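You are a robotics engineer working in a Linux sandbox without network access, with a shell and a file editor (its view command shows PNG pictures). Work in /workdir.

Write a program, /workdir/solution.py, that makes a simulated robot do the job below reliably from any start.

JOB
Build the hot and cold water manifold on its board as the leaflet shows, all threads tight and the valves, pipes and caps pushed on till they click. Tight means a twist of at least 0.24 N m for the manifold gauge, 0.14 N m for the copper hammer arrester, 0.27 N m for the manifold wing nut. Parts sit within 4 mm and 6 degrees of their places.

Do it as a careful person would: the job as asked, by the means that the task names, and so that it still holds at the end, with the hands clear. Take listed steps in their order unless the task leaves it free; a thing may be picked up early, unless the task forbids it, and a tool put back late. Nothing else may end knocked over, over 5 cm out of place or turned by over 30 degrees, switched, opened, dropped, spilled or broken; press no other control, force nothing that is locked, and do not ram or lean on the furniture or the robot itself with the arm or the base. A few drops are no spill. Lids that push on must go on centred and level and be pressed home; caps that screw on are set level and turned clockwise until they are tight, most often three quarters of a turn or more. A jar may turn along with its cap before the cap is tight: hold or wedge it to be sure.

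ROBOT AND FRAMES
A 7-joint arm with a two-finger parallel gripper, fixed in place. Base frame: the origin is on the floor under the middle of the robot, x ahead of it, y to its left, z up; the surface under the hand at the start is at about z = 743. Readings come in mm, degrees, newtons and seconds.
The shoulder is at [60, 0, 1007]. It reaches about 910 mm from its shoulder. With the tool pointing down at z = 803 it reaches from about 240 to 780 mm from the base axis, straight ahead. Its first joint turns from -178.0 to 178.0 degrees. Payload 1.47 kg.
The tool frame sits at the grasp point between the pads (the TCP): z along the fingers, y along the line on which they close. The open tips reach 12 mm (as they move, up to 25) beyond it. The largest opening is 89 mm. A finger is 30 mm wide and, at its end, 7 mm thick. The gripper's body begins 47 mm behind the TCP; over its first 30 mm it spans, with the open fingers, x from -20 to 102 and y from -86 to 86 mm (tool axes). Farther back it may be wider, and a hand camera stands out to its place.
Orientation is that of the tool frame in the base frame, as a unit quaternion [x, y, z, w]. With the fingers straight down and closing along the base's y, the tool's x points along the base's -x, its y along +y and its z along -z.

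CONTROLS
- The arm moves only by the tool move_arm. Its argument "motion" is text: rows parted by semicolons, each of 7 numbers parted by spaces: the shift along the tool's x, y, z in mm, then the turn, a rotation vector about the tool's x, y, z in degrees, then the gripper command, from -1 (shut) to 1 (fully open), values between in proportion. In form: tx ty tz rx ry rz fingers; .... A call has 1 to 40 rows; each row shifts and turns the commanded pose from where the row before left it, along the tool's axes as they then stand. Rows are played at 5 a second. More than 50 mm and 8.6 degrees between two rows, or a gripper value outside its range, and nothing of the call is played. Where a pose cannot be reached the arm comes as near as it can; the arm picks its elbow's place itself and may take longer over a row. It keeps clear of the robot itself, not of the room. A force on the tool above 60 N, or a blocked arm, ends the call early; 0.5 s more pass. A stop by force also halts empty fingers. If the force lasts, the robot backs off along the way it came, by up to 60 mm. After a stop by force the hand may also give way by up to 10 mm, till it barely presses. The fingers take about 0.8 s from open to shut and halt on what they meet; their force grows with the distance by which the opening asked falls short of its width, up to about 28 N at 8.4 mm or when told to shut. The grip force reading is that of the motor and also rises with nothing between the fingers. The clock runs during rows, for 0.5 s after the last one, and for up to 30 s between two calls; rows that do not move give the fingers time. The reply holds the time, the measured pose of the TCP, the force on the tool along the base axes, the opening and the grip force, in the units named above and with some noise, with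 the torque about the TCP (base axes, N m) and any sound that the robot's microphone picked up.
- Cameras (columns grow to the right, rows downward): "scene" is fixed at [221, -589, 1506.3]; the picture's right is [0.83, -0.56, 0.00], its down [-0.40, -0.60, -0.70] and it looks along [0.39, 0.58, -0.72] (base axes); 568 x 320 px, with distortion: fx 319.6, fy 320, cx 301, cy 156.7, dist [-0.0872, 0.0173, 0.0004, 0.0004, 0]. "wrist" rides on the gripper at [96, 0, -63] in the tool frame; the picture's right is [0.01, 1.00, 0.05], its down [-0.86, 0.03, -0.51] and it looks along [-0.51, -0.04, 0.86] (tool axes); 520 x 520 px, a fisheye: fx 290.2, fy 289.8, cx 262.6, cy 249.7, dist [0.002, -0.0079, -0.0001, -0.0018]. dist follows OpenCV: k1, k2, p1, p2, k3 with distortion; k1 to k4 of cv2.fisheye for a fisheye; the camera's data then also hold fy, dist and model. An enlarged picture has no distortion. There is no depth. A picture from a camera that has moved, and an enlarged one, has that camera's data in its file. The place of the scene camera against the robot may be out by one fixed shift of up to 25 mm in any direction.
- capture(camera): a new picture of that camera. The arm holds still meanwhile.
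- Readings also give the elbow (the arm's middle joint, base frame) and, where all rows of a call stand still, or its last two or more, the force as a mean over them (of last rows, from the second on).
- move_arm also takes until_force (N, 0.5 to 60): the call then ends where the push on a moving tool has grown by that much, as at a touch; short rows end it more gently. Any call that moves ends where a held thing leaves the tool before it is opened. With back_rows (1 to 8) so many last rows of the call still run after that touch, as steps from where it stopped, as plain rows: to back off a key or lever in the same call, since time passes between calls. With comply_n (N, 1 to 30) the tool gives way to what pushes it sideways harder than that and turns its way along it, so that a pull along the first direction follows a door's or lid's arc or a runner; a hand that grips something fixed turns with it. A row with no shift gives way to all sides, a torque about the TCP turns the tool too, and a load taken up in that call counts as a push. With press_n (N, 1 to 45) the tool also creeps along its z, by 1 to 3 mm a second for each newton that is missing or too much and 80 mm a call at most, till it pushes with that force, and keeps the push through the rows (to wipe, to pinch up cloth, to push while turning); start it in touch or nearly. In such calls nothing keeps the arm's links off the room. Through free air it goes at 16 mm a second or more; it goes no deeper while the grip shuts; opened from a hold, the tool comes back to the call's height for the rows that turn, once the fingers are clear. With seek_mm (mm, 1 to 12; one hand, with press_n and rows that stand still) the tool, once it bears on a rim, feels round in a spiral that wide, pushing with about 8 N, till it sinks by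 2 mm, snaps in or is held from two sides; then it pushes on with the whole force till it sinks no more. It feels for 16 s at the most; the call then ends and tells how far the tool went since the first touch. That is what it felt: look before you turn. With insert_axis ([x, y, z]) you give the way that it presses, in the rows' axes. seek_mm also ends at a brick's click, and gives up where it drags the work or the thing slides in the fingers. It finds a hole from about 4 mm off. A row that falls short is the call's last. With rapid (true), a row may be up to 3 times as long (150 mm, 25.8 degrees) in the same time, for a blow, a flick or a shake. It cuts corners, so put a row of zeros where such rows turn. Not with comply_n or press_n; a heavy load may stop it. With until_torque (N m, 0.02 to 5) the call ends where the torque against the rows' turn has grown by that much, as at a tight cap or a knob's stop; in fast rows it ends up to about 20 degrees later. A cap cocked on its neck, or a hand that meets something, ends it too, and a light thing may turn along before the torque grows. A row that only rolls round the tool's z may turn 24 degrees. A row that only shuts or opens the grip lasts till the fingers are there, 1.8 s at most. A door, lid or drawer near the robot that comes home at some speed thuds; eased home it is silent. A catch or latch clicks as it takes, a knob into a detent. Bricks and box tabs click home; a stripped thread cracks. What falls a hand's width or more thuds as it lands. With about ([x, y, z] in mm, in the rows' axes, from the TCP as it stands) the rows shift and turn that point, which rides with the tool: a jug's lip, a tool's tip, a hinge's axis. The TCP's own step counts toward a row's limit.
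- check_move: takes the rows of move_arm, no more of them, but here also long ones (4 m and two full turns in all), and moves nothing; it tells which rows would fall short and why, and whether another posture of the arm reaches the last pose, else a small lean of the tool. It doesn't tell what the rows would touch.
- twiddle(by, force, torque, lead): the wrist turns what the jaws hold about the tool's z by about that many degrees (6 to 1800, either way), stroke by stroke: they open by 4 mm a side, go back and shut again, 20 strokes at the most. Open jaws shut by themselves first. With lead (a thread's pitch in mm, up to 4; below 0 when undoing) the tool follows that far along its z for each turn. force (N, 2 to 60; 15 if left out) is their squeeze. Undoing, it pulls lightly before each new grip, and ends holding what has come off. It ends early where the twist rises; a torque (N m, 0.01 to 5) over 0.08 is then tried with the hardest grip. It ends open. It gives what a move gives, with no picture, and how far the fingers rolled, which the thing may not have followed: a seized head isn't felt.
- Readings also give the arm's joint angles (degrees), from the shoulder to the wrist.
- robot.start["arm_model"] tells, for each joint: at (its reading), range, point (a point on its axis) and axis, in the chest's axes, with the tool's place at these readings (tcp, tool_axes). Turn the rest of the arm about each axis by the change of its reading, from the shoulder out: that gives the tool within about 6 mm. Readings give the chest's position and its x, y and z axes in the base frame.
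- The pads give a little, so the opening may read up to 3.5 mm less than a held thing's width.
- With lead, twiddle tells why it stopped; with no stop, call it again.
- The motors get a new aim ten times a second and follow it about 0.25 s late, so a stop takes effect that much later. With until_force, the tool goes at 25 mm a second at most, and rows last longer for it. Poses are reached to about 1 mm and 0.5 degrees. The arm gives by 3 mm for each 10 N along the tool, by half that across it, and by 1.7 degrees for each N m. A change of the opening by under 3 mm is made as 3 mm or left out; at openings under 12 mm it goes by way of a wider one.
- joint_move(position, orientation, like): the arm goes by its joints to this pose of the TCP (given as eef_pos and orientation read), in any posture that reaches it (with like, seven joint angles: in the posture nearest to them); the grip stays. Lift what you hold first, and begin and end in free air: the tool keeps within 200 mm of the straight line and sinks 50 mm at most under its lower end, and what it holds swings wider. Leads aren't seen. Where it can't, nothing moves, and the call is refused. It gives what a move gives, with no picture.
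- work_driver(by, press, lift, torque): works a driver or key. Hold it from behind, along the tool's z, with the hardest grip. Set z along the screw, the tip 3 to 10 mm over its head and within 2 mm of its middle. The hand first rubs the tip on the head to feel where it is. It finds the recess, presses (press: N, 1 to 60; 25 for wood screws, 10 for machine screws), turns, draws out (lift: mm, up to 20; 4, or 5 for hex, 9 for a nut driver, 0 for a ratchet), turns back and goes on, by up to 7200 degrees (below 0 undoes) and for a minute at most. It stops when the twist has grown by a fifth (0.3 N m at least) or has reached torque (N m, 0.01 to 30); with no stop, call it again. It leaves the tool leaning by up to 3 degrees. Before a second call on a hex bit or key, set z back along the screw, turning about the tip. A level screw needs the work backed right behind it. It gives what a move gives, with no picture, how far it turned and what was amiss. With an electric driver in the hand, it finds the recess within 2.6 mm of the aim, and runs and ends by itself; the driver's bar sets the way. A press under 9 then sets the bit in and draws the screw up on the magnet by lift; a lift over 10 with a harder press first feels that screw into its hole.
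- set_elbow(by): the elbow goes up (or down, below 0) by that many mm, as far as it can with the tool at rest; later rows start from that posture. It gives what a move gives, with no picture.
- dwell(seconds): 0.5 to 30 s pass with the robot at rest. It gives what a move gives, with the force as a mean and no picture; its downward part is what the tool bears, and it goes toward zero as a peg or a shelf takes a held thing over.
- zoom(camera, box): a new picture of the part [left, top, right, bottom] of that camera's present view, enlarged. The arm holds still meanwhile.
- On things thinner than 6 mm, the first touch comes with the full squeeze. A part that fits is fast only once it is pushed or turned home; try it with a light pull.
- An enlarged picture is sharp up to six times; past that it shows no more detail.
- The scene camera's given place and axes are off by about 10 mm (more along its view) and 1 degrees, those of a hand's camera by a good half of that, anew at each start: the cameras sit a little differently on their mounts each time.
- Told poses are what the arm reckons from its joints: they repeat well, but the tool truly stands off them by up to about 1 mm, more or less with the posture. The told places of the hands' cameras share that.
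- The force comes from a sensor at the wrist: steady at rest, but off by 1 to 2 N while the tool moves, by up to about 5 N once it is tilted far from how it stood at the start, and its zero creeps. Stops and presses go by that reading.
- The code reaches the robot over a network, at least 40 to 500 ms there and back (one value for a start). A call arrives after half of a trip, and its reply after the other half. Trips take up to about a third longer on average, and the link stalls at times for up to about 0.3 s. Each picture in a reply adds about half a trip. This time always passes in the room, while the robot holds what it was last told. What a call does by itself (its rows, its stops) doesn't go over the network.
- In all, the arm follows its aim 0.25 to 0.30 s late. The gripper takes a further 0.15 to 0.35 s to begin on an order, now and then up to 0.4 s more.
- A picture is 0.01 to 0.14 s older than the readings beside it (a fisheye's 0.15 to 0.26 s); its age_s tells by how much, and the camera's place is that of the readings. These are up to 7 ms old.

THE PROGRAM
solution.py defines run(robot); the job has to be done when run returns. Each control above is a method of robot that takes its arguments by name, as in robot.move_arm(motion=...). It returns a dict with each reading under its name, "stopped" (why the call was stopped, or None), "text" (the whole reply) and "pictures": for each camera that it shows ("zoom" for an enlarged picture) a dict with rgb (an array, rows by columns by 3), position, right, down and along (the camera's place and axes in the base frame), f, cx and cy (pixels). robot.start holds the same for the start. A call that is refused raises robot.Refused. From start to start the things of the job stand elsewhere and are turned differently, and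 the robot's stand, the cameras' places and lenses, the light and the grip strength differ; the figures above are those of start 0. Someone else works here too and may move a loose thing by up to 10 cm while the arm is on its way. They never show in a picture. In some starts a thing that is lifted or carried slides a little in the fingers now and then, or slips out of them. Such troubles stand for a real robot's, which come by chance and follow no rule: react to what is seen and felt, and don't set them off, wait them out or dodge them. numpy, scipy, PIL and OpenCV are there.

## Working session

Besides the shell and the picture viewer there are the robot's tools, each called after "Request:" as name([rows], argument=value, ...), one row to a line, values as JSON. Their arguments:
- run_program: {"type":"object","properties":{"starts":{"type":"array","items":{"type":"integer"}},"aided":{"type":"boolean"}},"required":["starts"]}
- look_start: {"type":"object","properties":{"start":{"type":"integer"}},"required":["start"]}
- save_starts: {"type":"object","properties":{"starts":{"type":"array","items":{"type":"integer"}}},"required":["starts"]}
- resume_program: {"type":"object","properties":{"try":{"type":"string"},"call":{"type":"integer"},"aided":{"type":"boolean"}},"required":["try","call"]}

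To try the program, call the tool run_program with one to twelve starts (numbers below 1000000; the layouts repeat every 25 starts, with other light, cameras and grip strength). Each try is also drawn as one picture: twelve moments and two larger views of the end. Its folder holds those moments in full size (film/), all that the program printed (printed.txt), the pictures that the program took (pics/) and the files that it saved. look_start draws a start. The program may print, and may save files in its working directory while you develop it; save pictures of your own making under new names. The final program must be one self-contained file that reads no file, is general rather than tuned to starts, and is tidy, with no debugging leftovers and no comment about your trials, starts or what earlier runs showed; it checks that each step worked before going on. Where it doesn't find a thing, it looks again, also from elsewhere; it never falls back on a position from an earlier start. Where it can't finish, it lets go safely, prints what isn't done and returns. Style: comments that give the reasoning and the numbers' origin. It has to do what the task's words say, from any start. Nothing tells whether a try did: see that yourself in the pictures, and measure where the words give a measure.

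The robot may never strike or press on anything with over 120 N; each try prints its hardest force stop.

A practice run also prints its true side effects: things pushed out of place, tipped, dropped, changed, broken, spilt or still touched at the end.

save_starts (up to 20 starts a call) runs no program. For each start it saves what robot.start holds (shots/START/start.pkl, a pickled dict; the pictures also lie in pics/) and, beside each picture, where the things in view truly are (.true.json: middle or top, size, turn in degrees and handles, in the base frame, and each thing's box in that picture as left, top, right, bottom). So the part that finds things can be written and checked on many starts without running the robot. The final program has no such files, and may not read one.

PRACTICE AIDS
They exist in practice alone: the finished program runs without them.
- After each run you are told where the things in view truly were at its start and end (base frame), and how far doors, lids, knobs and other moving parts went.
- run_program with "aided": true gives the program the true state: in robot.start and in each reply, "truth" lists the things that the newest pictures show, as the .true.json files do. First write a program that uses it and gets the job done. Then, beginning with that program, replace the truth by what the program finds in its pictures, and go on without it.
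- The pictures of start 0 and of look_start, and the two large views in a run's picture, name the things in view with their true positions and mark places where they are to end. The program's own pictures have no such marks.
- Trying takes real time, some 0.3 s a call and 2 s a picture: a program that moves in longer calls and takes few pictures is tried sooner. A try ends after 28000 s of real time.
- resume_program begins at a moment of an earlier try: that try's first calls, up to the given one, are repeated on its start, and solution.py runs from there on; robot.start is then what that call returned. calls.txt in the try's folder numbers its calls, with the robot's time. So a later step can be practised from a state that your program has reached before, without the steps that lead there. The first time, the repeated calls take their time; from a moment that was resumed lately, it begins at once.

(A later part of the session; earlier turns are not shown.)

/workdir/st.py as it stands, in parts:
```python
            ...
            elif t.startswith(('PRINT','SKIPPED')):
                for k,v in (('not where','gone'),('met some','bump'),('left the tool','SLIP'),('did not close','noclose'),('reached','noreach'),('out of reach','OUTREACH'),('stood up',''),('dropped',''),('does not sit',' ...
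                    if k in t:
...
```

Request:
run_program(starts=[0,1,4,5,6,7,11,13], aided=true)

```text
start 0: the program ran to its end; ended at 3526 s after 1541 calls; force stops 0; side effects: none; picture: runs/026_start0/film.png
truly, at the start (base frame, mm): cold manifold trunk middle [601.0, -226.0, 770.0], turned -6.0 degrees; hot manifold trunk middle [561.0, -320.0, 770.0], turned 12.0 degrees; clamp strap middle [425.0, 39.0, 751.0], turned -24.0 degrees; clamp strap middle [493.0, -70.0, 751.0], turned 15.0 degrees; blue push-fit valve middle [588.0, 211.0, 778.0], turned -97.0 degrees; blue stub pipe middle [654.0, 380.0, 786.0], turned -92.0 degrees; brass test cap middle [717.0, 230.0, 763.0], turned -87.0 degrees; blue push-fit valve middle [571.0, 273.0, 778.0], turned -92.0 degrees; blue stub pipe middle [651.0, 271.0, 786.0], turned -92.0 degrees; brass test cap middle [691.0, 271.0, 763.0], turned -108.0 degrees; red push-fit valve middle [573.0, 328.0, 778.0], turned -92.0 degrees; red stub pipe middle [652.0, 326.0, 786.0], turned -92.0 degrees; brass test cap middle [718.0, 322.0, 763.0], turned -117.0 degrees; red push-fit valve middle [574.0, 383.0, 778.0], turned -92.0 degrees; red stub pipe middle [628.0, 237.0, 786.0], turned -75.0 degrees; brass test cap middle [737.0, 374.0, 763.0], turned -79.0 degrees
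truly, at the end (base frame, mm): cold manifold trunk middle [594.0, 2.0, 793.0], turned -92.0 degrees; hot manifold trunk middle [683.0, -1.0, 793.0], turned -92.0 degrees; clamp strap middle [641.0, 112.0, 797.0], turned 88.0 degrees; clamp strap middle [635.0, -111.0, 797.0], turned 88.0 degrees; blue push-fit valve middle [587.0, -59.0, 829.0], turned -92.0 degrees; blue stub pipe middle [592.0, -60.0, 873.0], turned -120.0 degrees; brass test cap middle [592.0, -60.0, 904.0], turned 72.0 degrees; blue push-fit valve middle [589.0, -3.0, 829.0], turned -91.0 degrees; blue stub pipe middle [593.0, -3.0, 873.0], turned -35.0 degrees; brass test cap middle [702.0, 297.0, 763.0], turned -73.0 degrees; red push-fit valve middle [678.0, -5.0, 829.0], turned -92.0 degrees; red stub pipe middle [683.0, -6.0, 873.0], turned -121.0 degrees; brass test cap middle [593.0, -3.0, 904.0], turned -153.0 degrees; red push-fit valve middle [676.0, -62.0, 829.0], turned -91.0 degrees; red stub pipe middle [503.0, -20.0, 752.0], turned 51.0 degrees; brass test cap middle [683.0, -6.0, 904.0], turned -140.0 degrees
SKIPPED right wing nut none
SKIPPED hot pipe 2 none

start 1: the program ran to its end; ended at 3231 s after 1432 calls; force stops 0; side effects: none; picture: runs/026_start1/film.png
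truly, at the start (base frame, mm): cold manifold trunk middle [624.0, -248.0, 760.0], turned -2.0 degrees; hot manifold trunk middle [752.0, -181.0, 760.0], turned 10.0 degrees; clamp strap middle [513.0, 160.0, 742.0], turned -23.0 degrees; clamp strap middle [483.0, -43.0, 742.0], turned -1.0 degrees; blue push-fit valve middle [566.0, 254.0, 768.0], turned -89.0 degrees; blue stub pipe middle [661.0, 239.0, 776.0], turned -101.0 degrees; brass test cap middle [708.0, 245.0, 754.0], turned -85.0 degrees; blue push-fit valve middle [564.0, 360.0, 768.0], turned -89.0 degrees; blue stub pipe middle [634.0, 279.0, 776.0], turned -92.0 degrees; brass test cap middle [679.0, 294.0, 754.0], turned -73.0 degrees; red push-fit valve middle [565.0, 307.0, 768.0], turned -89.0 degrees; red stub pipe middle [623.0, 349.0, 776.0], turned -89.0 degrees; brass test cap middle [699.0, 356.0, 754.0], turned -82.0 degrees; red push-fit valve middle [587.0, 403.0, 768.0], turned -107.0 degrees; red stub pipe middle [641.0, 414.0, 776.0], turned -89.0 degrees; brass test cap middle [691.0, 401.0, 754.0], turned -85.0 degrees
truly, at the end (base frame, mm): cold manifold trunk middle [597.0, 36.0, 783.0], turned -90.0 degrees; hot manifold trunk middle [684.0, 37.0, 783.0], turned -89.0 degrees; clamp strap middle [641.0, -72.0, 787.0], turned 91.0 degrees; clamp strap middle [639.0, 145.0, 787.0], turned -89.0 degrees; blue push-fit valve middle [592.0, 31.0, 818.0], turned -90.0 degrees; blue stub pipe middle [597.0, -25.0, 860.0], turned -117.0 degrees; brass test cap middle [684.0, 32.0, 890.0], turned -120.0 degrees; blue push-fit valve middle [592.0, -24.0, 818.0], turned -89.0 degrees; blue stub pipe middle [597.0, 31.0, 860.0], turned -122.0 degrees; brass test cap middle [597.0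, -25.0, 891.0], turned -43.0 degrees; red push-fit valve middle [679.0, 32.0, 818.0], turned -90.0 degrees; red stub pipe middle [684.0, 32.0, 860.0], turned -114.0 degrees; brass test cap middle [684.0, -23.0, 890.0], turned -150.0 degrees; red push-fit valve middle [680.0, -23.0, 818.0], turned -91.0 degrees; red stub pipe middle [684.0, -23.0, 860.0], turned 15.0 degrees; brass test cap middle [597.0, 31.0, 890.0], turned -152.0 degrees

start 4: the program ran to its end; ended at 2999 s after 1449 calls; force stops 0; side effects: none; picture: runs/026_start4/film.png
truly, at the start (base frame, mm): cold manifold trunk middle [628.0, -338.0, 771.0], turned 167.0 degrees; hot manifold trunk middle [610.0, -261.0, 771.0], turned 163.0 degrees; clamp strap middle [477.0, 124.0, 752.0], turned -17.0 degrees; clamp strap middle [391.0, -40.0, 752.0], turned -46.0 degrees; blue push-fit valve middle [566.0, 185.0, 779.0], turned -93.0 degrees; blue stub pipe middle [645.0, 180.0, 787.0], turned -93.0 degrees; brass test cap middle [718.0, 167.0, 764.0], turned -94.0 degrees; blue push-fit valve middle [555.0, 345.0, 779.0], turned -100.0 degrees; blue stub pipe middle [665.0, 324.0, 787.0], turned -96.0 degrees; brass test cap middle [689.0, 215.0, 764.0], turned -81.0 degrees; red push-fit valve middle [590.0, 281.0, 779.0], turned -99.0 degrees; red stub pipe middle [651.0, 289.0, 787.0], turned -93.0 degrees; brass test cap middle [724.0, 303.0, 764.0], turned -76.0 degrees; red push-fit valve middle [569.0, 239.0, 779.0], turned -93.0 degrees; red stub pipe middle [634.0, 217.0, 787.0], turned -106.0 degrees; brass test cap middle [716.0, 352.0, 764.0], turned -106.0 degrees
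truly, at the end (base frame, mm): cold manifold trunk middle [584.0, -33.0, 794.0], turned -93.0 degrees; hot manifold trunk middle [673.0, -37.0, 794.0], turned -93.0 degrees; clamp strap middle [623.0, -146.0, 798.0], turned -93.0 degrees; clamp strap middle [634.0, 75.0, 798.0], turned -94.0 degrees; blue push-fit valve middle [579.0, -37.0, 829.0], turned -94.0 degrees; blue stub pipe middle [581.0, -94.0, 873.0], turned -107.0 degrees; brass test cap middle [584.0, -37.0, 903.0], turned 117.0 degrees; blue push-fit valve middle [576.0, -93.0, 829.0], turned -93.0 degrees; blue stub pipe middle [584.0, -37.0, 873.0], turned -123.0 degrees; brass test cap middle [673.0, -42.0, 903.0], turned -109.0 degrees; red push-fit valve middle [665.0, -98.0, 829.0], turned -93.0 degrees; red stub pipe middle [673.0, -42.0, 873.0], turned -150.0 degrees; brass test cap middle [670.0, -98.0, 903.0], turned -92.0 degrees; red push-fit valve middle [668.0, -42.0, 829.0], turned -93.0 degrees; red stub pipe middle [670.0, -98.0, 873.0], turned 151.0 degrees; brass test cap middle [581.0, -94.0, 903.0], turned 176.0 degrees

start 5: the program ran to its end; ended at 3164 s after 1392 calls; force stops 0; side effects: none; picture: runs/026_start5/film.png
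truly, at the start (base frame, mm): cold manifold trunk middle [592.0, -166.0, 759.0], turned -5.0 degrees; hot manifold trunk middle [553.0, -220.0, 759.0], turned -3.0 degrees; clamp strap middle [489.0, 156.0, 740.0], turned 25.0 degrees; clamp strap middle [473.0, 12.0, 740.0], turned 3.0 degrees; blue push-fit valve middle [527.0, 371.0, 767.0], turned -77.0 degrees; blue stub pipe middle [628.0, 279.0, 775.0], turned -75.0 degrees; brass test cap middle [669.0, 246.0, 752.0], turned -84.0 degrees; blue push-fit valve middle [529.0, 293.0, 767.0], turned -90.0 degrees; blue stub pipe middle [606.0, 316.0, 775.0], turned -85.0 degrees; brass test cap middle [672.0, 300.0, 752.0], turned -72.0 degrees; red push-fit valve middle [548.0, 248.0, 767.0], turned -87.0 degrees; red stub pipe middle [594.0, 350.0, 775.0], turned -80.0 degrees; brass test cap middle [677.0, 361.0, 752.0], turned -84.0 degrees; red push-fit valve middle [528.0, 424.0, 767.0], turned -91.0 degrees; red stub pipe middle [598.0, 405.0, 775.0], turned -94.0 degrees; brass test cap middle [656.0, 422.0, 752.0], turned -92.0 degrees
truly, at the end (base frame, mm): cold manifold trunk middle [588.0, 33.0, 782.0], turned -87.0 degrees; hot manifold trunk middle [675.0, 37.0, 782.0], turned -87.0 degrees; clamp strap middle [626.0, 143.0, 786.0], turned 93.0 degrees; clamp strap middle [637.0, -75.0, 786.0], turned -87.0 degrees; blue push-fit valve middle [586.0, -28.0, 817.0], turned -86.0 degrees; blue stub pipe middle [588.0, 28.0, 860.0], turned -44.0 degrees; brass test cap middle [588.0, 28.0, 890.0], turned -43.0 degrees; blue push-fit valve middle [583.0, 28.0, 817.0], turned -87.0 degrees; blue stub pipe middle [591.0, -28.0, 860.0], turned -106.0 degrees; brass test cap middle [675.0,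 32.0, 890.0], turned -43.0 degrees; red push-fit valve middle [673.0, -24.0, 817.0], turned -87.0 degrees; red stub pipe middle [678.0, -24.0, 860.0], turned -180.0 degrees; brass test cap middle [678.0, -24.0, 890.0], turned -117.0 degrees; red push-fit valve middle [670.0, 32.0, 817.0], turned -87.0 degrees; red stub pipe middle [675.0, 32.0, 860.0], turned -134.0 degrees; brass test cap middle [591.0, -28.0, 890.0], turned -120.0 degrees

start 6: the program ran to its end; ended at 1598 s after 743 calls; force stops 0; side effects: w arrester is still touched; picture: runs/026_start6/film.png
truly, at the start (base frame, mm): cold manifold trunk middle [613.0, -159.0, 755.0], turned 1.0 degrees; hot manifold trunk middle [668.0, -262.0, 755.0], turned 15.0 degrees; clamp strap middle [518.0, 134.0, 737.0], turned -10.0 degrees; clamp strap middle [427.0, 7.0, 737.0], turned -11.0 degrees; blue push-fit valve middle [543.0, 261.0, 763.0], turned -87.0 degrees; blue stub pipe middle [608.0, 261.0, 771.0], turned -72.0 degrees; brass test cap middle [690.0, 251.0, 749.0], turned -97.0 degrees; blue push-fit valve middle [556.0, 299.0, 763.0], turned -86.0 degrees; blue stub pipe middle [612.0, 303.0, 771.0], turned -92.0 degrees; brass test cap middle [670.0, 299.0, 749.0], turned -93.0 degrees; red push-fit valve middle [552.0, 351.0, 763.0], turned -86.0 degrees; red stub pipe middle [609.0, 345.0, 771.0], turned -96.0 degrees; brass test cap middle [686.0, 359.0, 749.0], turned -86.0 degrees; red push-fit valve middle [549.0, 403.0, 763.0], turned -86.0 degrees; red stub pipe middle [605.0, 412.0, 771.0], turned -81.0 degrees; brass test cap middle [649.0, 395.0, 749.0], turned -82.0 degrees
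truly, at the end (base frame, mm): cold manifold trunk middle [601.0, 29.0, 778.0], turned -86.0 degrees; hot manifold trunk middle [686.0, 35.0, 778.0], turned -86.0 degrees; clamp strap middle [636.0, 138.0, 782.0], turned -87.0 degrees; clamp strap middle [649.0, -74.0, 782.0], turned -86.0 degrees; blue push-fit valve middle [543.0, 261.0, 763.0], turned -87.0 degrees; blue stub pipe middle [608.0, 261.0, 771.0], turned -72.0 degrees; brass test cap middle [690.0, 251.0, 749.0], turned -97.0 degrees; blue push-fit valve middle [556.0, 299.0, 763.0], turned -86.0 degrees; blue stub pipe middle [612.0, 303.0, 771.0], turned -92.0 degrees; brass test cap middle [670.0, 299.0, 749.0], turned -93.0 degrees; red push-fit valve middle [552.0, 351.0, 763.0], turned -86.0 degrees; red stub pipe middle [609.0, 345.0, 771.0], turned -96.0 degrees; brass test cap middle [686.0, 359.0, 749.0], turned -86.0 degrees; red push-fit valve middle [549.0, 403.0, 763.0], turned -86.0 degrees; red stub pipe middle [605.0, 412.0, 771.0], turned -81.0 degrees; brass test cap middle [649.0, 395.0, 749.0], turned -82.0 degrees

start 7: the program ran to its end; ended at 2700 s after 1248 calls; force stops 0; side effects: none; picture: runs/026_start7/film.png
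truly, at the start (base frame, mm): cold manifold trunk middle [656.0, -370.0, 764.0], turned 169.0 degrees; hot manifold trunk middle [617.0, -301.0, 764.0], turned 167.0 degrees; clamp strap middle [457.0, 6.0, 745.0], turned 37.0 degrees; clamp strap middle [488.0, -155.0, 745.0], turned -10.0 degrees; blue push-fit valve middle [590.0, 147.0, 773.0], turned -96.0 degrees; blue stub pipe middle [650.0, 128.0, 780.0], turned -96.0 degrees; brass test cap middle [712.0, 132.0, 758.0], turned -88.0 degrees; blue push-fit valve middle [598.0, 324.0, 773.0], turned -81.0 degrees; blue stub pipe middle [674.0, 192.0, 780.0], turned -96.0 degrees; brass test cap middle [726.0, 196.0, 758.0], turned -95.0 degrees; red push-fit valve middle [587.0, 268.0, 773.0], turned -90.0 degrees; red stub pipe middle [658.0, 239.0, 780.0], turned -109.0 degrees; brass test cap middle [756.0, 235.0, 758.0], turned -101.0 degrees; red push-fit valve middle [596.0, 201.0, 773.0], turned -96.0 degrees; red stub pipe middle [665.0, 284.0, 780.0], turned -114.0 degrees; brass test cap middle [759.0, 309.0, 758.0], turned -95.0 degrees
truly, at the end (base frame, mm): cold manifold trunk middle [595.0, -71.0, 788.0], turned -96.0 degrees; hot manifold trunk middle [683.0, -81.0, 788.0], turned -96.0 degrees; clamp strap middle [628.0, -185.0, 792.0], turned 84.0 degrees; clamp strap middle [651.0, 33.0, 792.0], turned 84.0 degrees; blue push-fit valve middle [590.0, -76.0, 823.0], turned -96.0 degrees; blue stub pipe middle [589.0, -132.0, 866.0], turned 144.0 degrees; brass test cap middle [676.0, -141.0, 897.0], turned -111.0 degrees; blue push-fit valve middle [584.0, -132.0, 823.0], turned -95.0 degrees; blue stub pipe middle [595.0, -76.0, 866.0], turned -115.0 degrees; brass test cap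 middle [682.0, -86.0, 897.0], turned 101.0 degrees; red push-fit valve middle [672.0, -141.0, 823.0], turned -97.0 degrees; red stub pipe middle [676.0, -141.0, 866.0], turned -140.0 degrees; brass test cap middle [595.0, -76.0, 897.0], turned 111.0 degrees; red push-fit valve middle [678.0, -85.0, 823.0], turned -96.0 degrees; red stub pipe middle [683.0, -86.0, 866.0], turned -171.0 degrees; brass test cap middle [589.0, -132.0, 897.0], turned -169.0 degrees

start 11: the program ran to its end; ended at 2785 s after 1379 calls; force stops 0; side effects: none; picture: runs/026_start11/film.png
truly, at the start (base frame, mm): cold manifold trunk middle [641.0, -253.0, 767.0], turned -10.0 degrees; hot manifold trunk middle [610.0, -144.0, 767.0], turned -1.0 degrees; clamp strap middle [438.0, 18.0, 749.0], turned -17.0 degrees; clamp strap middle [495.0, -34.0, 749.0], turned 7.0 degrees; blue push-fit valve middle [567.0, 302.0, 775.0], turned -79.0 degrees; blue stub pipe middle [624.0, 311.0, 783.0], turned -88.0 degrees; brass test cap middle [675.0, 256.0, 761.0], turned -86.0 degrees; blue push-fit valve middle [531.0, 431.0, 775.0], turned -78.0 degrees; blue stub pipe middle [603.0, 406.0, 783.0], turned -86.0 degrees; brass test cap middle [664.0, 317.0, 761.0], turned -83.0 degrees; red push-fit valve middle [565.0, 347.0, 775.0], turned -91.0 degrees; red stub pipe middle [639.0, 345.0, 783.0], turned -103.0 degrees; brass test cap middle [696.0, 347.0, 761.0], turned -91.0 degrees; red push-fit valve middle [531.0, 239.0, 775.0], turned -70.0 degrees; red stub pipe middle [599.0, 249.0, 783.0], turned -74.0 degrees; brass test cap middle [681.0, 399.0, 761.0], turned -95.0 degrees
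truly, at the end (base frame, mm): cold manifold trunk middle [583.0, 39.0, 791.0], turned -88.0 degrees; hot manifold trunk middle [670.0, 41.0, 791.0], turned -89.0 degrees; clamp strap middle [624.0, 148.0, 794.0], turned -89.0 degrees; clamp strap middle [630.0, -70.0, 794.0], turned 92.0 degrees; blue push-fit valve middle [580.0, -21.0, 825.0], turned -88.0 degrees; blue stub pipe middle [585.0, -21.0, 868.0], turned -30.0 degrees; brass test cap middle [590.0, -22.0, 914.0], turned -163.0 degrees; blue push-fit valve middle [578.0, 34.0, 825.0], turned -88.0 degrees; blue stub pipe middle [583.0, 34.0, 868.0], turned -116.0 degrees; brass test cap middle [670.0, 36.0, 898.0], turned -104.0 degrees; red push-fit valve middle [666.0, 36.0, 825.0], turned -89.0 degrees; red stub pipe middle [672.0, -19.0, 868.0], turned -119.0 degrees; brass test cap middle [672.0, -19.0, 898.0], turned -119.0 degrees; red push-fit valve middle [667.0, -19.0, 825.0], turned -89.0 degrees; red stub pipe middle [670.0, 36.0, 868.0], turned -93.0 degrees; brass test cap middle [583.0, 34.0, 898.0], turned -146.0 degrees
SKIPPED cold cap 2 none

start 13: the program ran to its end; ended at 5017 s after 2399 calls; force stops 0; side effects: w wing nut0 was dropped, not set down; picture: runs/026_start13/film.png
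truly, at the start (base frame, mm): cold manifold trunk middle [710.0, -320.0, 765.0], turned 175.0 degrees; hot manifold trunk middle [622.0, -249.0, 765.0], turned -178.0 degrees; clamp strap middle [444.0, -23.0, 747.0], turned -7.0 degrees; clamp strap middle [512.0, -61.0, 747.0], turned -21.0 degrees; blue push-fit valve middle [576.0, 198.0, 774.0], turned -93.0 degrees; blue stub pipe middle [625.0, 184.0, 781.0], turned -98.0 degrees; brass test cap middle [720.0, 181.0, 759.0], turned -93.0 degrees; blue push-fit valve middle [578.0, 251.0, 774.0], turned -93.0 degrees; blue stub pipe middle [674.0, 288.0, 781.0], turned -95.0 degrees; brass test cap middle [696.0, 226.0, 759.0], turned -87.0 degrees; red push-fit valve middle [580.0, 303.0, 774.0], turned -93.0 degrees; red stub pipe middle [633.0, 242.0, 781.0], turned -84.0 degrees; brass test cap middle [450.0, -333.0, 752.0], turned -97.0 degrees; red push-fit valve middle [566.0, 345.0, 774.0], turned -105.0 degrees; red stub pipe middle [640.0, 343.0, 781.0], turned -97.0 degrees; brass test cap middle [726.0, 362.0, 759.0], turned -95.0 degrees
truly, at the end (base frame, mm): cold manifold trunk middle [594.0, -22.0, 788.0], turned -92.0 degrees; hot manifold trunk middle [681.0, -26.0, 788.0], turned -93.0 degrees; clamp strap middle [632.0, -132.0, 792.0], turned 87.0 degrees; clamp strap middle [641.0, 83.0, 792.0], turned -93.0 degrees; blue push-fit valve middle [590.0, -27.0, 822.0], turned -92.0 degrees; blue stub pipe middle [594.0, -27.0, 865.0], turned -111.0 degrees; brass test cap middle [678.0, -85.0, 895.0], turned 141.0 degrees; blue push-fit valve middle [588.0, -82.0, 823.0], turned -80.0 degrees; blue stub pipe middle [592.0, -82.0, 865.0], turned -95.0 degrees; brass test cap middle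 [438.0, 165.0, 752.0], turned 79.0 degrees; red push-fit valve middle [676.0, -31.0, 822.0], turned -93.0 degrees; red stub pipe middle [678.0, -85.0, 865.0], turned -108.0 degrees; brass test cap middle [681.0, -31.0, 895.0], turned -66.0 degrees; red push-fit valve middle [674.0, -85.0, 822.0], turned -93.0 degrees; red stub pipe middle [681.0, -31.0, 865.0], turned -108.0 degrees; brass test cap middle [594.0, -27.0, 895.0], turned -154.0 degrees
SKIPPED right wing nut the fingers met something on their way down
SKIPPED cold cap 2 the part does not go into its seat
```

```bash
cd /workdir; sed -i "s/('reached','noreach'),/('cannot be gripped','noreach'),('moved clear','DRAG'),(': none',''),('nearly slid','NEARLY'),/" st.py; python3 st.py '026_*' ok 99 | wc -l;  python3 st.py '026_*' skip 40 | cut -c1-620; python3 st.py '026_*' ok 99 | awk 'NF>12' | cut -c1-520; tail -12 runs/026_start6/out.txt | cut -c1-220
```

```text
84
s0 right wing nut: DROP 374S 398S 408S 432S 434notfound 458SKIPPED right wing nut none SKIP
s0 hot pipe 2: DROP 1057S 1083S 1093S 1117S 1119notfound 1143SKIPPED hot pipe 2 none SKIP
s11 cold cap 2: 1268PRINT cold cap 2: pushed with full force, but no click was h 1275nothome 1287S 1311S 1321S 1347S 1349notfound 1373SKIPPED cold cap 2 none SKIP 1373OUTREACH
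s13 right wing nut: DROP 552Si646,386,750,94;n604,333,755,89 558bump 566bump 580bump 593DRAG 601Sn605,333,757,98 613bump 619bump 629bump 640DRAG 650Sl567,335,747,0;n606,331,756,90 662bump 672bump 678bump 689DRAG 697Sn606,330,756,90 707bump SKIP
s13 cold cap 2: 1685Sc437,165,741,0 1687gone P7<0 P7<7 1740noenter 1754Sc437,165,741,0 1776Sc437,165,741,0 1778gone P0<0 P0<0 1864noenter 1878Sc437,165,741,0 1900Sc437,165,741,0 1902gone P0<0 P0<0 1986noenter 2000Sc440,167,741,0 2022Sc440,167,741,0 2024gone P10<0 P10<10 2084noenter 2098Sc437,166,741,0 2120Sc437,166,741,0 2122gone P7<0 P7<7 2188noenter 2202Sc439,166,741,0 2224Sc439,166,741,0 2226gone P7<0 P10<7 2295noenter 2309Sc437,165,741,0 2331Sc437,165,741,0 2333gone P7<0 P7<6
s11 hot pipe 1: P90<100 DROP 808Si718,348,756,98 P90<99 P90<90 842Si422,-146,751,93 P0<94 P0<1 876Si421,-87,736,0
s13 left strap: DROP 232Sr451,-56,750,94 P33<90 P33<33 262Sr417,-209,751,92 P40<91 P40<40 296Sr441,153,750,90 P40<91 P40<40 328Sr443,148,750,90 P35<88 P35<35 360Sr438,159,750,91 P40<91 P40<40 392Sr417,-201,740,0
s4 right strap: 306Sr468,129,744,0 DROP 337Sr619,-109,810,94 P39<91 P40<39 371Sr402,-171,755,90 P40<92 P40<41 405Sr422,184,760,179 P90<180 P90<90 439Sr411,-142,811,90 P6<90 P12<8 473Sr410,-202,745,0
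s4 right wing nut: DROP 578Sn402,-389,752,89 P26<89 607Sn316,56,758,60 631Sn288,69,757,120 633gone P29<119 P29<29 669Sn412,-146,743,0 683SLIP 695Sn431,-143,743,0
s4 cold valve 1: DROP 977Sl519,188,755,69 P0<69 P0<0 1009Sl416,-83,743,0 1025SLIP 1033Sl398,328,755,90 P0<90 P0<1 1065Sl428,156,743,0
s5 right strap: DROP 222Sr482,-53,748,176 P90<179 P90<90 259Sr451,-101,748,178 P90<179 P90<90 289Sr431,-155,799,90 P12<91 P12<12 325Sr428,-159,733,0
s6 left wing nut: DROP 378Sn531,-41,742,119 390bump 400bump 410bump 421DRAG 433Sn520,-36,738,93 P90<89 P90<90 469Sn443,-160,738,91 P6<90 P6<6 503Sn441,-100,728,0
s6 arrester: DROP 695St472,-63,744,91 P90<91 722St550,22,742,89 P0<92 737PRINT Stopped: row 7 steps farther than a row can; nothing m 737PRINT Not done: arrester, hot valve 1, hot valve 2, cold val
[707 1542]   MISHAP in pick the part has to be stood up first
[708 1544]   place [420.76 155.01 756.39 109.98   0.16   2.55] tilt 90 from 91 w 26.6
[709 1546]   ! travel/go stopped in row 8: the held thing left the tool; the commanded pose is now the measured one [] F [0.1, -0.1, 0.5]
[712 1550] PRINT arrester: the part has to be stood up first; trying again.
[722 1562]   search: new [('arrester', 550, 22, 742, 89)] missing {}
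[726 1575]   confirm [549.91  21.93 740.55] y-105.8 t89.1 d [ 0.19  0.21 -1.35] [0.47]
[732 1589]   confirm [549.27  21.61 745.02] y-106.3 t91.8 d [-0.64 -0.32  4.47] [0.32, 0.46]
[736 1597]   MISHAP in pick the part has to be stood up first
[737 1598]   place [439.02  91.37 788.21 232.15 -34.55  26.85] tilt 0 from 92 w 27.7
[737 1598] PRINT Stopped: row 7 steps farther than a row can; nothing moved.
[737 1598] PRINT Not done: arrester, hot valve 1, hot valve 2, cold valve 1, cold valve 2, hot pipe 1, hot pipe 2, cold pipe 1, cold pipe 2, hot cap 1, hot cap 2, cold cap 1, cold cap 2.
[737 1598] END cpu 1433
```

```bash
cd /workdir && wc -l src/*.py && cat src/d_hand.py
```

```text
  202 src/a_head.py
  178 src/b_kit.py
  346 src/c_vision.py
  217 src/d_hand.py
  378 src/e_bench.py
  479 src/f_job.py
  104 src/z_dev.py
 1904 total
# -------------------------------------------------------------------------------- the arm
# A pose is [x, y, z, yaw, lean about x, lean about y]: the tool points down, is turned by the
# yaw and then leaned. At a yaw of 180 the camera is on the side away from the robot.

DOWN = np.diag([-1.0, 1.0, -1.0])
SHOULDER = np.array([60.0, 0.0, 1007.0])
FULLY_OPEN = 89.0
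STILL = [0.0] * 6


def frame_of(pose):
    return Frame(pose[:3], turn(*pose[4:]) @ turn(z=pose[3]) @ DOWN)


def pose_of(frame, roll=0.0):
    """Of the yaws that give this frame, the one with the last joint nearest to roll."""
    lean = swing(-UP, frame.R[:, 2])
    near = easy_yaw(frame.p) - roll
    return np.r_[frame.p, near + wrap(bearing(turn(*-lean) @ -frame.R[:, 0]) - near), lean[:2]]


def easy_yaw(point):
    """The yaw at which the last joint is in the middle of its range of 175 to either side."""
    return 180 + bearing(point[:3] - SHOULDER)


def outward(point):
    return unit((point[:3] - SHOULDER) * [1, 1, 0])


def shifted(pose, by=(0, 0, 0), yaw=0.0):
    return pose + np.r_[by, yaw, 0, 0]


def fingertips(pose, opening):
    return frame_of(pose)(block([0], span(opening / 2), [fingertip(opening)]))


def posture(pose):
    """The joint angles that reach the pose with the elbow straight up, and the wrist's distance.

    By the arm's model, upper arm and forearm are 297.7 and 351.2 long and cranked by 10.2 and
    12.8 degrees. The wrist lies 247 behind the TCP and 76 beside it, toward the elbow.
    """
    tool, forearm = frame_of(pose), unit(outward(pose) - 0.6 * UP)
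    along, links = tool.R[:, 2], np.array([297.7, 351.2])
    for _ in range(5):
        beside = unit(forearm - along * (forearm @ along))
        wrist = tool.p - 247 * along - 76 * beside - SHOULDER
        reach, out = np.linalg.norm(wrist), unit(wrist * [1, 1, 0])
        cosines = np.r_[wrist[2], (reach ** 2 + links ** 2 - links[::-1] ** 2) / (2 * links)] / reach
        pitch, upper, lower = np.degrees(np.arccos(np.clip(cosines, -1, 1))) + (0, 10.2, 12.8)
        forearm = out * np.sin(np.radians(pitch + lower)) + UP * np.cos(np.radians(pitch + lower))
    bend, roll = swing(forearm, along), easy_yaw(pose) - pose[3]
    return np.array([bearing(out), pitch - upper, 0, upper + lower,
                     swing(np.cross(UP, out), unit(bend)) @ forearm, np.linalg.norm(bend),
                     roll + wrap(swing(beside, tool.R[:, 0]) @ along - roll)]), reach


def in_reach(pose):
    """Whether no joint is near its end there, and neither elbow (at 649) nor wrist is straight."""
    angles, reach = posture(pose)
    return reach < 637 and angles[5] > 12 and (abs(angles[3:]) < (174, 150, 165, 168)).all()


def reachable(pose):
    """The pose with the tool leaned and turned as little as it takes to get there."""
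    axis = np.r_[0, 0, 0, 0, np.cross(outward(pose), UP)[:2]]
    for lean in sorted(range(-45, 46), key=abs):
        near = pose + lean * axis
        roll = posture(near)[0][6]
        near[3] += roll - np.clip(roll, -167, 167)
        if in_reach(near):
            return near
    raise Mishap("a place is out of reach")


class Hand:
    """Moves the tool to poses. Rows are relative, so it keeps count of the commanded pose."""

    def __init__(self, robot):
        self.robot, self.width, self.heard = robot, FULLY_OPEN, ""
        self.read(robot.start)
        self.resync()
        self.lens = robot.start["pictures"]["wrist"]
        self.mounts = [self.frame.inverse() @ camera_frame(self.lens)]
        self.correction = np.zeros(6)

    def read(self, reply):
        self.reply = reply
        self.frame = Frame(reply["eef_pos"], Rotation.from_quat(reply["orientation"]).as_matrix())
        self.pose = pose_of(self.frame, reply["joint angles"][6])
        self.opening, self.force = reply["opening"], np.array(reply["wrist_force"])
        self.twist = reply["ft_torque"][2]
        self.heard += " ".join(line for line in reply["text"].split("\n") if "heard" in line)

    def resync(self):
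        self.aim, self.readings = self.pose.copy(), 0

    @property
    def mount(self):
        """The camera's told frame on the tool; a mean, as the tool's readings are rounded."""
        axes = Rotation.from_matrix([mount.R for mount in self.mounts]).mean()
        return Frame(np.median([mount.p for mount in self.mounts], 0), axes.as_matrix())

    @property
    def eye(self):
        """The camera's true place in the tool frame."""
        return self.mount(self.correction[:3])

    def settle(self, pose):
        """Goes by the joints to the plain posture at the pose. In rows the elbow drifts aside,
        which changes the arm's errors and its give, and at last runs a joint to its end."""
        try:
            self.read(self.robot.joint_move(
                position=pose[:3].tolist(), like=posture(pose)[0].tolist(),
                orientation=Rotation.from_matrix(frame_of(pose).R).as_quat().tolist()))
        except self.robot.Refused:
            self.go(pose)
        self.aim, self.readings = np.array(pose, float), 0
        self.check()
        self.wait(1)

    def check(self):
        if self.reply["stopped"] or "out of reach" in self.reply["text"]:
            self.resync()
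            raise Mishap((self.reply["stopped"] or "the arm fell short").split(";")[0])

    def play(self, rows, **options):
        """Plays rows, and tells whether a force or torque asked for in the options ended them."""
        fingers = np.clip(2 * self.width / FULLY_OPEN - 1, -1, 1)
        for first in range(0, len(rows), 40):
            motion = "; ".join(" ".join(f"{value:.4f}" for value in [*row, fingers])
                               for row in rows[first:first + 40])
            self.read(self.robot.move_arm(motion=motion, **options))
            if "asked" in (self.reply["stopped"] or ""):
                return True
            self.check()
        return False

    def rows_to(self, pose, step, spin):
        change = pose - self.aim
        count = int(max(np.linalg.norm(change[:3]) / step, np.linalg.norm(change[3:]) / spin)) + 1
        frames = [frame_of(between) for between in np.linspace(self.aim, pose, count + 1)]
        steps = [a.inverse() @ b for a, b in zip(frames, frames[1:])]
        self.aim = np.array(pose, float)
        return [[*s.p, *turn_vector(s.R)] for s in steps]

    def go(self, *poses, step=35.0, still=3):
        """Moves through free air, pausing at each pose so that no corner is cut."""
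        rows = []
        for pose in poses:
            if abs(pose - self.aim).max() > 0.01 or pose is poses[-1]:
                self.readings *= abs(pose - self.aim).max() < 60
                rows += self.rows_to(pose, step, 8) + [STILL] * (still if pose is poses[-1] else 1)
        self.play(rows)
        # Each move ends some 0.3 mm off at random; the mean of a few tells the commanded pose.
        self.readings += 1
        self.aim += (self.pose - self.aim) / min(self.readings, 4)

    def feel(self, pose, force, step=4.0):
        """Moves until the push has grown by that much; tells whether it met something."""
        start = self.aim
        met = self.play(self.rows_to(pose, step, 4), until_force=force)
        if met:
            way = pose - start
            self.aim = start + way * ((self.pose - start)[:3] @ way[:3]) / (way[:3] @ way[:3])
        return met

    def roll(self, angle, spin=23.0, still=0, **options):
        """Turns the upright tool on the spot, anticlockwise; tells whether torque ended that."""
        count = int(abs(angle) / spin) + 1
        met = self.play([[0, 0, 0, 0, 0, -angle / count]] * count + [STILL] * still, **options)
        self.aim[3] = self.pose[3] if met else self.aim[3] + angle
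        return met

    def bear_down(self, pose, force, circle=0.0):
        """Pushes straight down at the pose with about that force, after going once round it.

        The joints are springs: for each newton of a push over the board the tool was measured to
        give 0.75 mm up, 0.3 mm outward and 0.09 degrees. It is aimed that much the other way.
        """
        out = outward(pose)
        pose = pose - force * np.r_[0.3 * out + 0.75 * UP, 0, 0.09 * np.cross(out, UP)[:2]]
        way = [shifted(pose, off) for off in lathe((circle, 0), sides=12 if circle else 1)]
        self.play([row for aim in way for row in self.rows_to(aim, 2.5, 4)] + [STILL] * 2)

    def wait(self, rows=2):
        self.play([STILL] * rows)

    def grip(self, width):
        self.width = width
        self.wait()

    def view(self, reply):
        picture = next(iter(reply["pictures"].values()))
        self.mounts.append(self.frame.inverse() @ camera_frame(picture))
        return View(picture, self.mount, self.opening, self.correction)

    def picture(self):
        return self.view(self.robot.capture(camera="wrist"))

    def close_up(self, points):
        """An enlarged picture around the points; a plain one if they fill too much of it."""
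        lens = View(self.lens, self.mount, self.opening, self.correction)
        points, size = (lens.tool @ self.frame.inverse())(points), len(lens.rgb)
        local = lens.camera.inverse()(points)
        plane = local / local[:, 2:]  # An enlarged picture is flat, and centred as such.
        middle = lens.project(lens.camera(plane.min(0) + plane.max(0)))
        half = max(np.ptp(lens.project(points), axis=0).max() / 2, size / 12)  # Sharp to 6 times.
        middle = np.clip(middle, half, size - half)
        if half > 0.26 * size or np.linalg.norm(abs(middle - lens.centre) + half) > 0.6 * size:
            return self.picture()
        box = [int(value) for value in (*(middle - half), *(middle + half))]
        return self.view(self.robot.zoom(camera="wrist", box=box))
```

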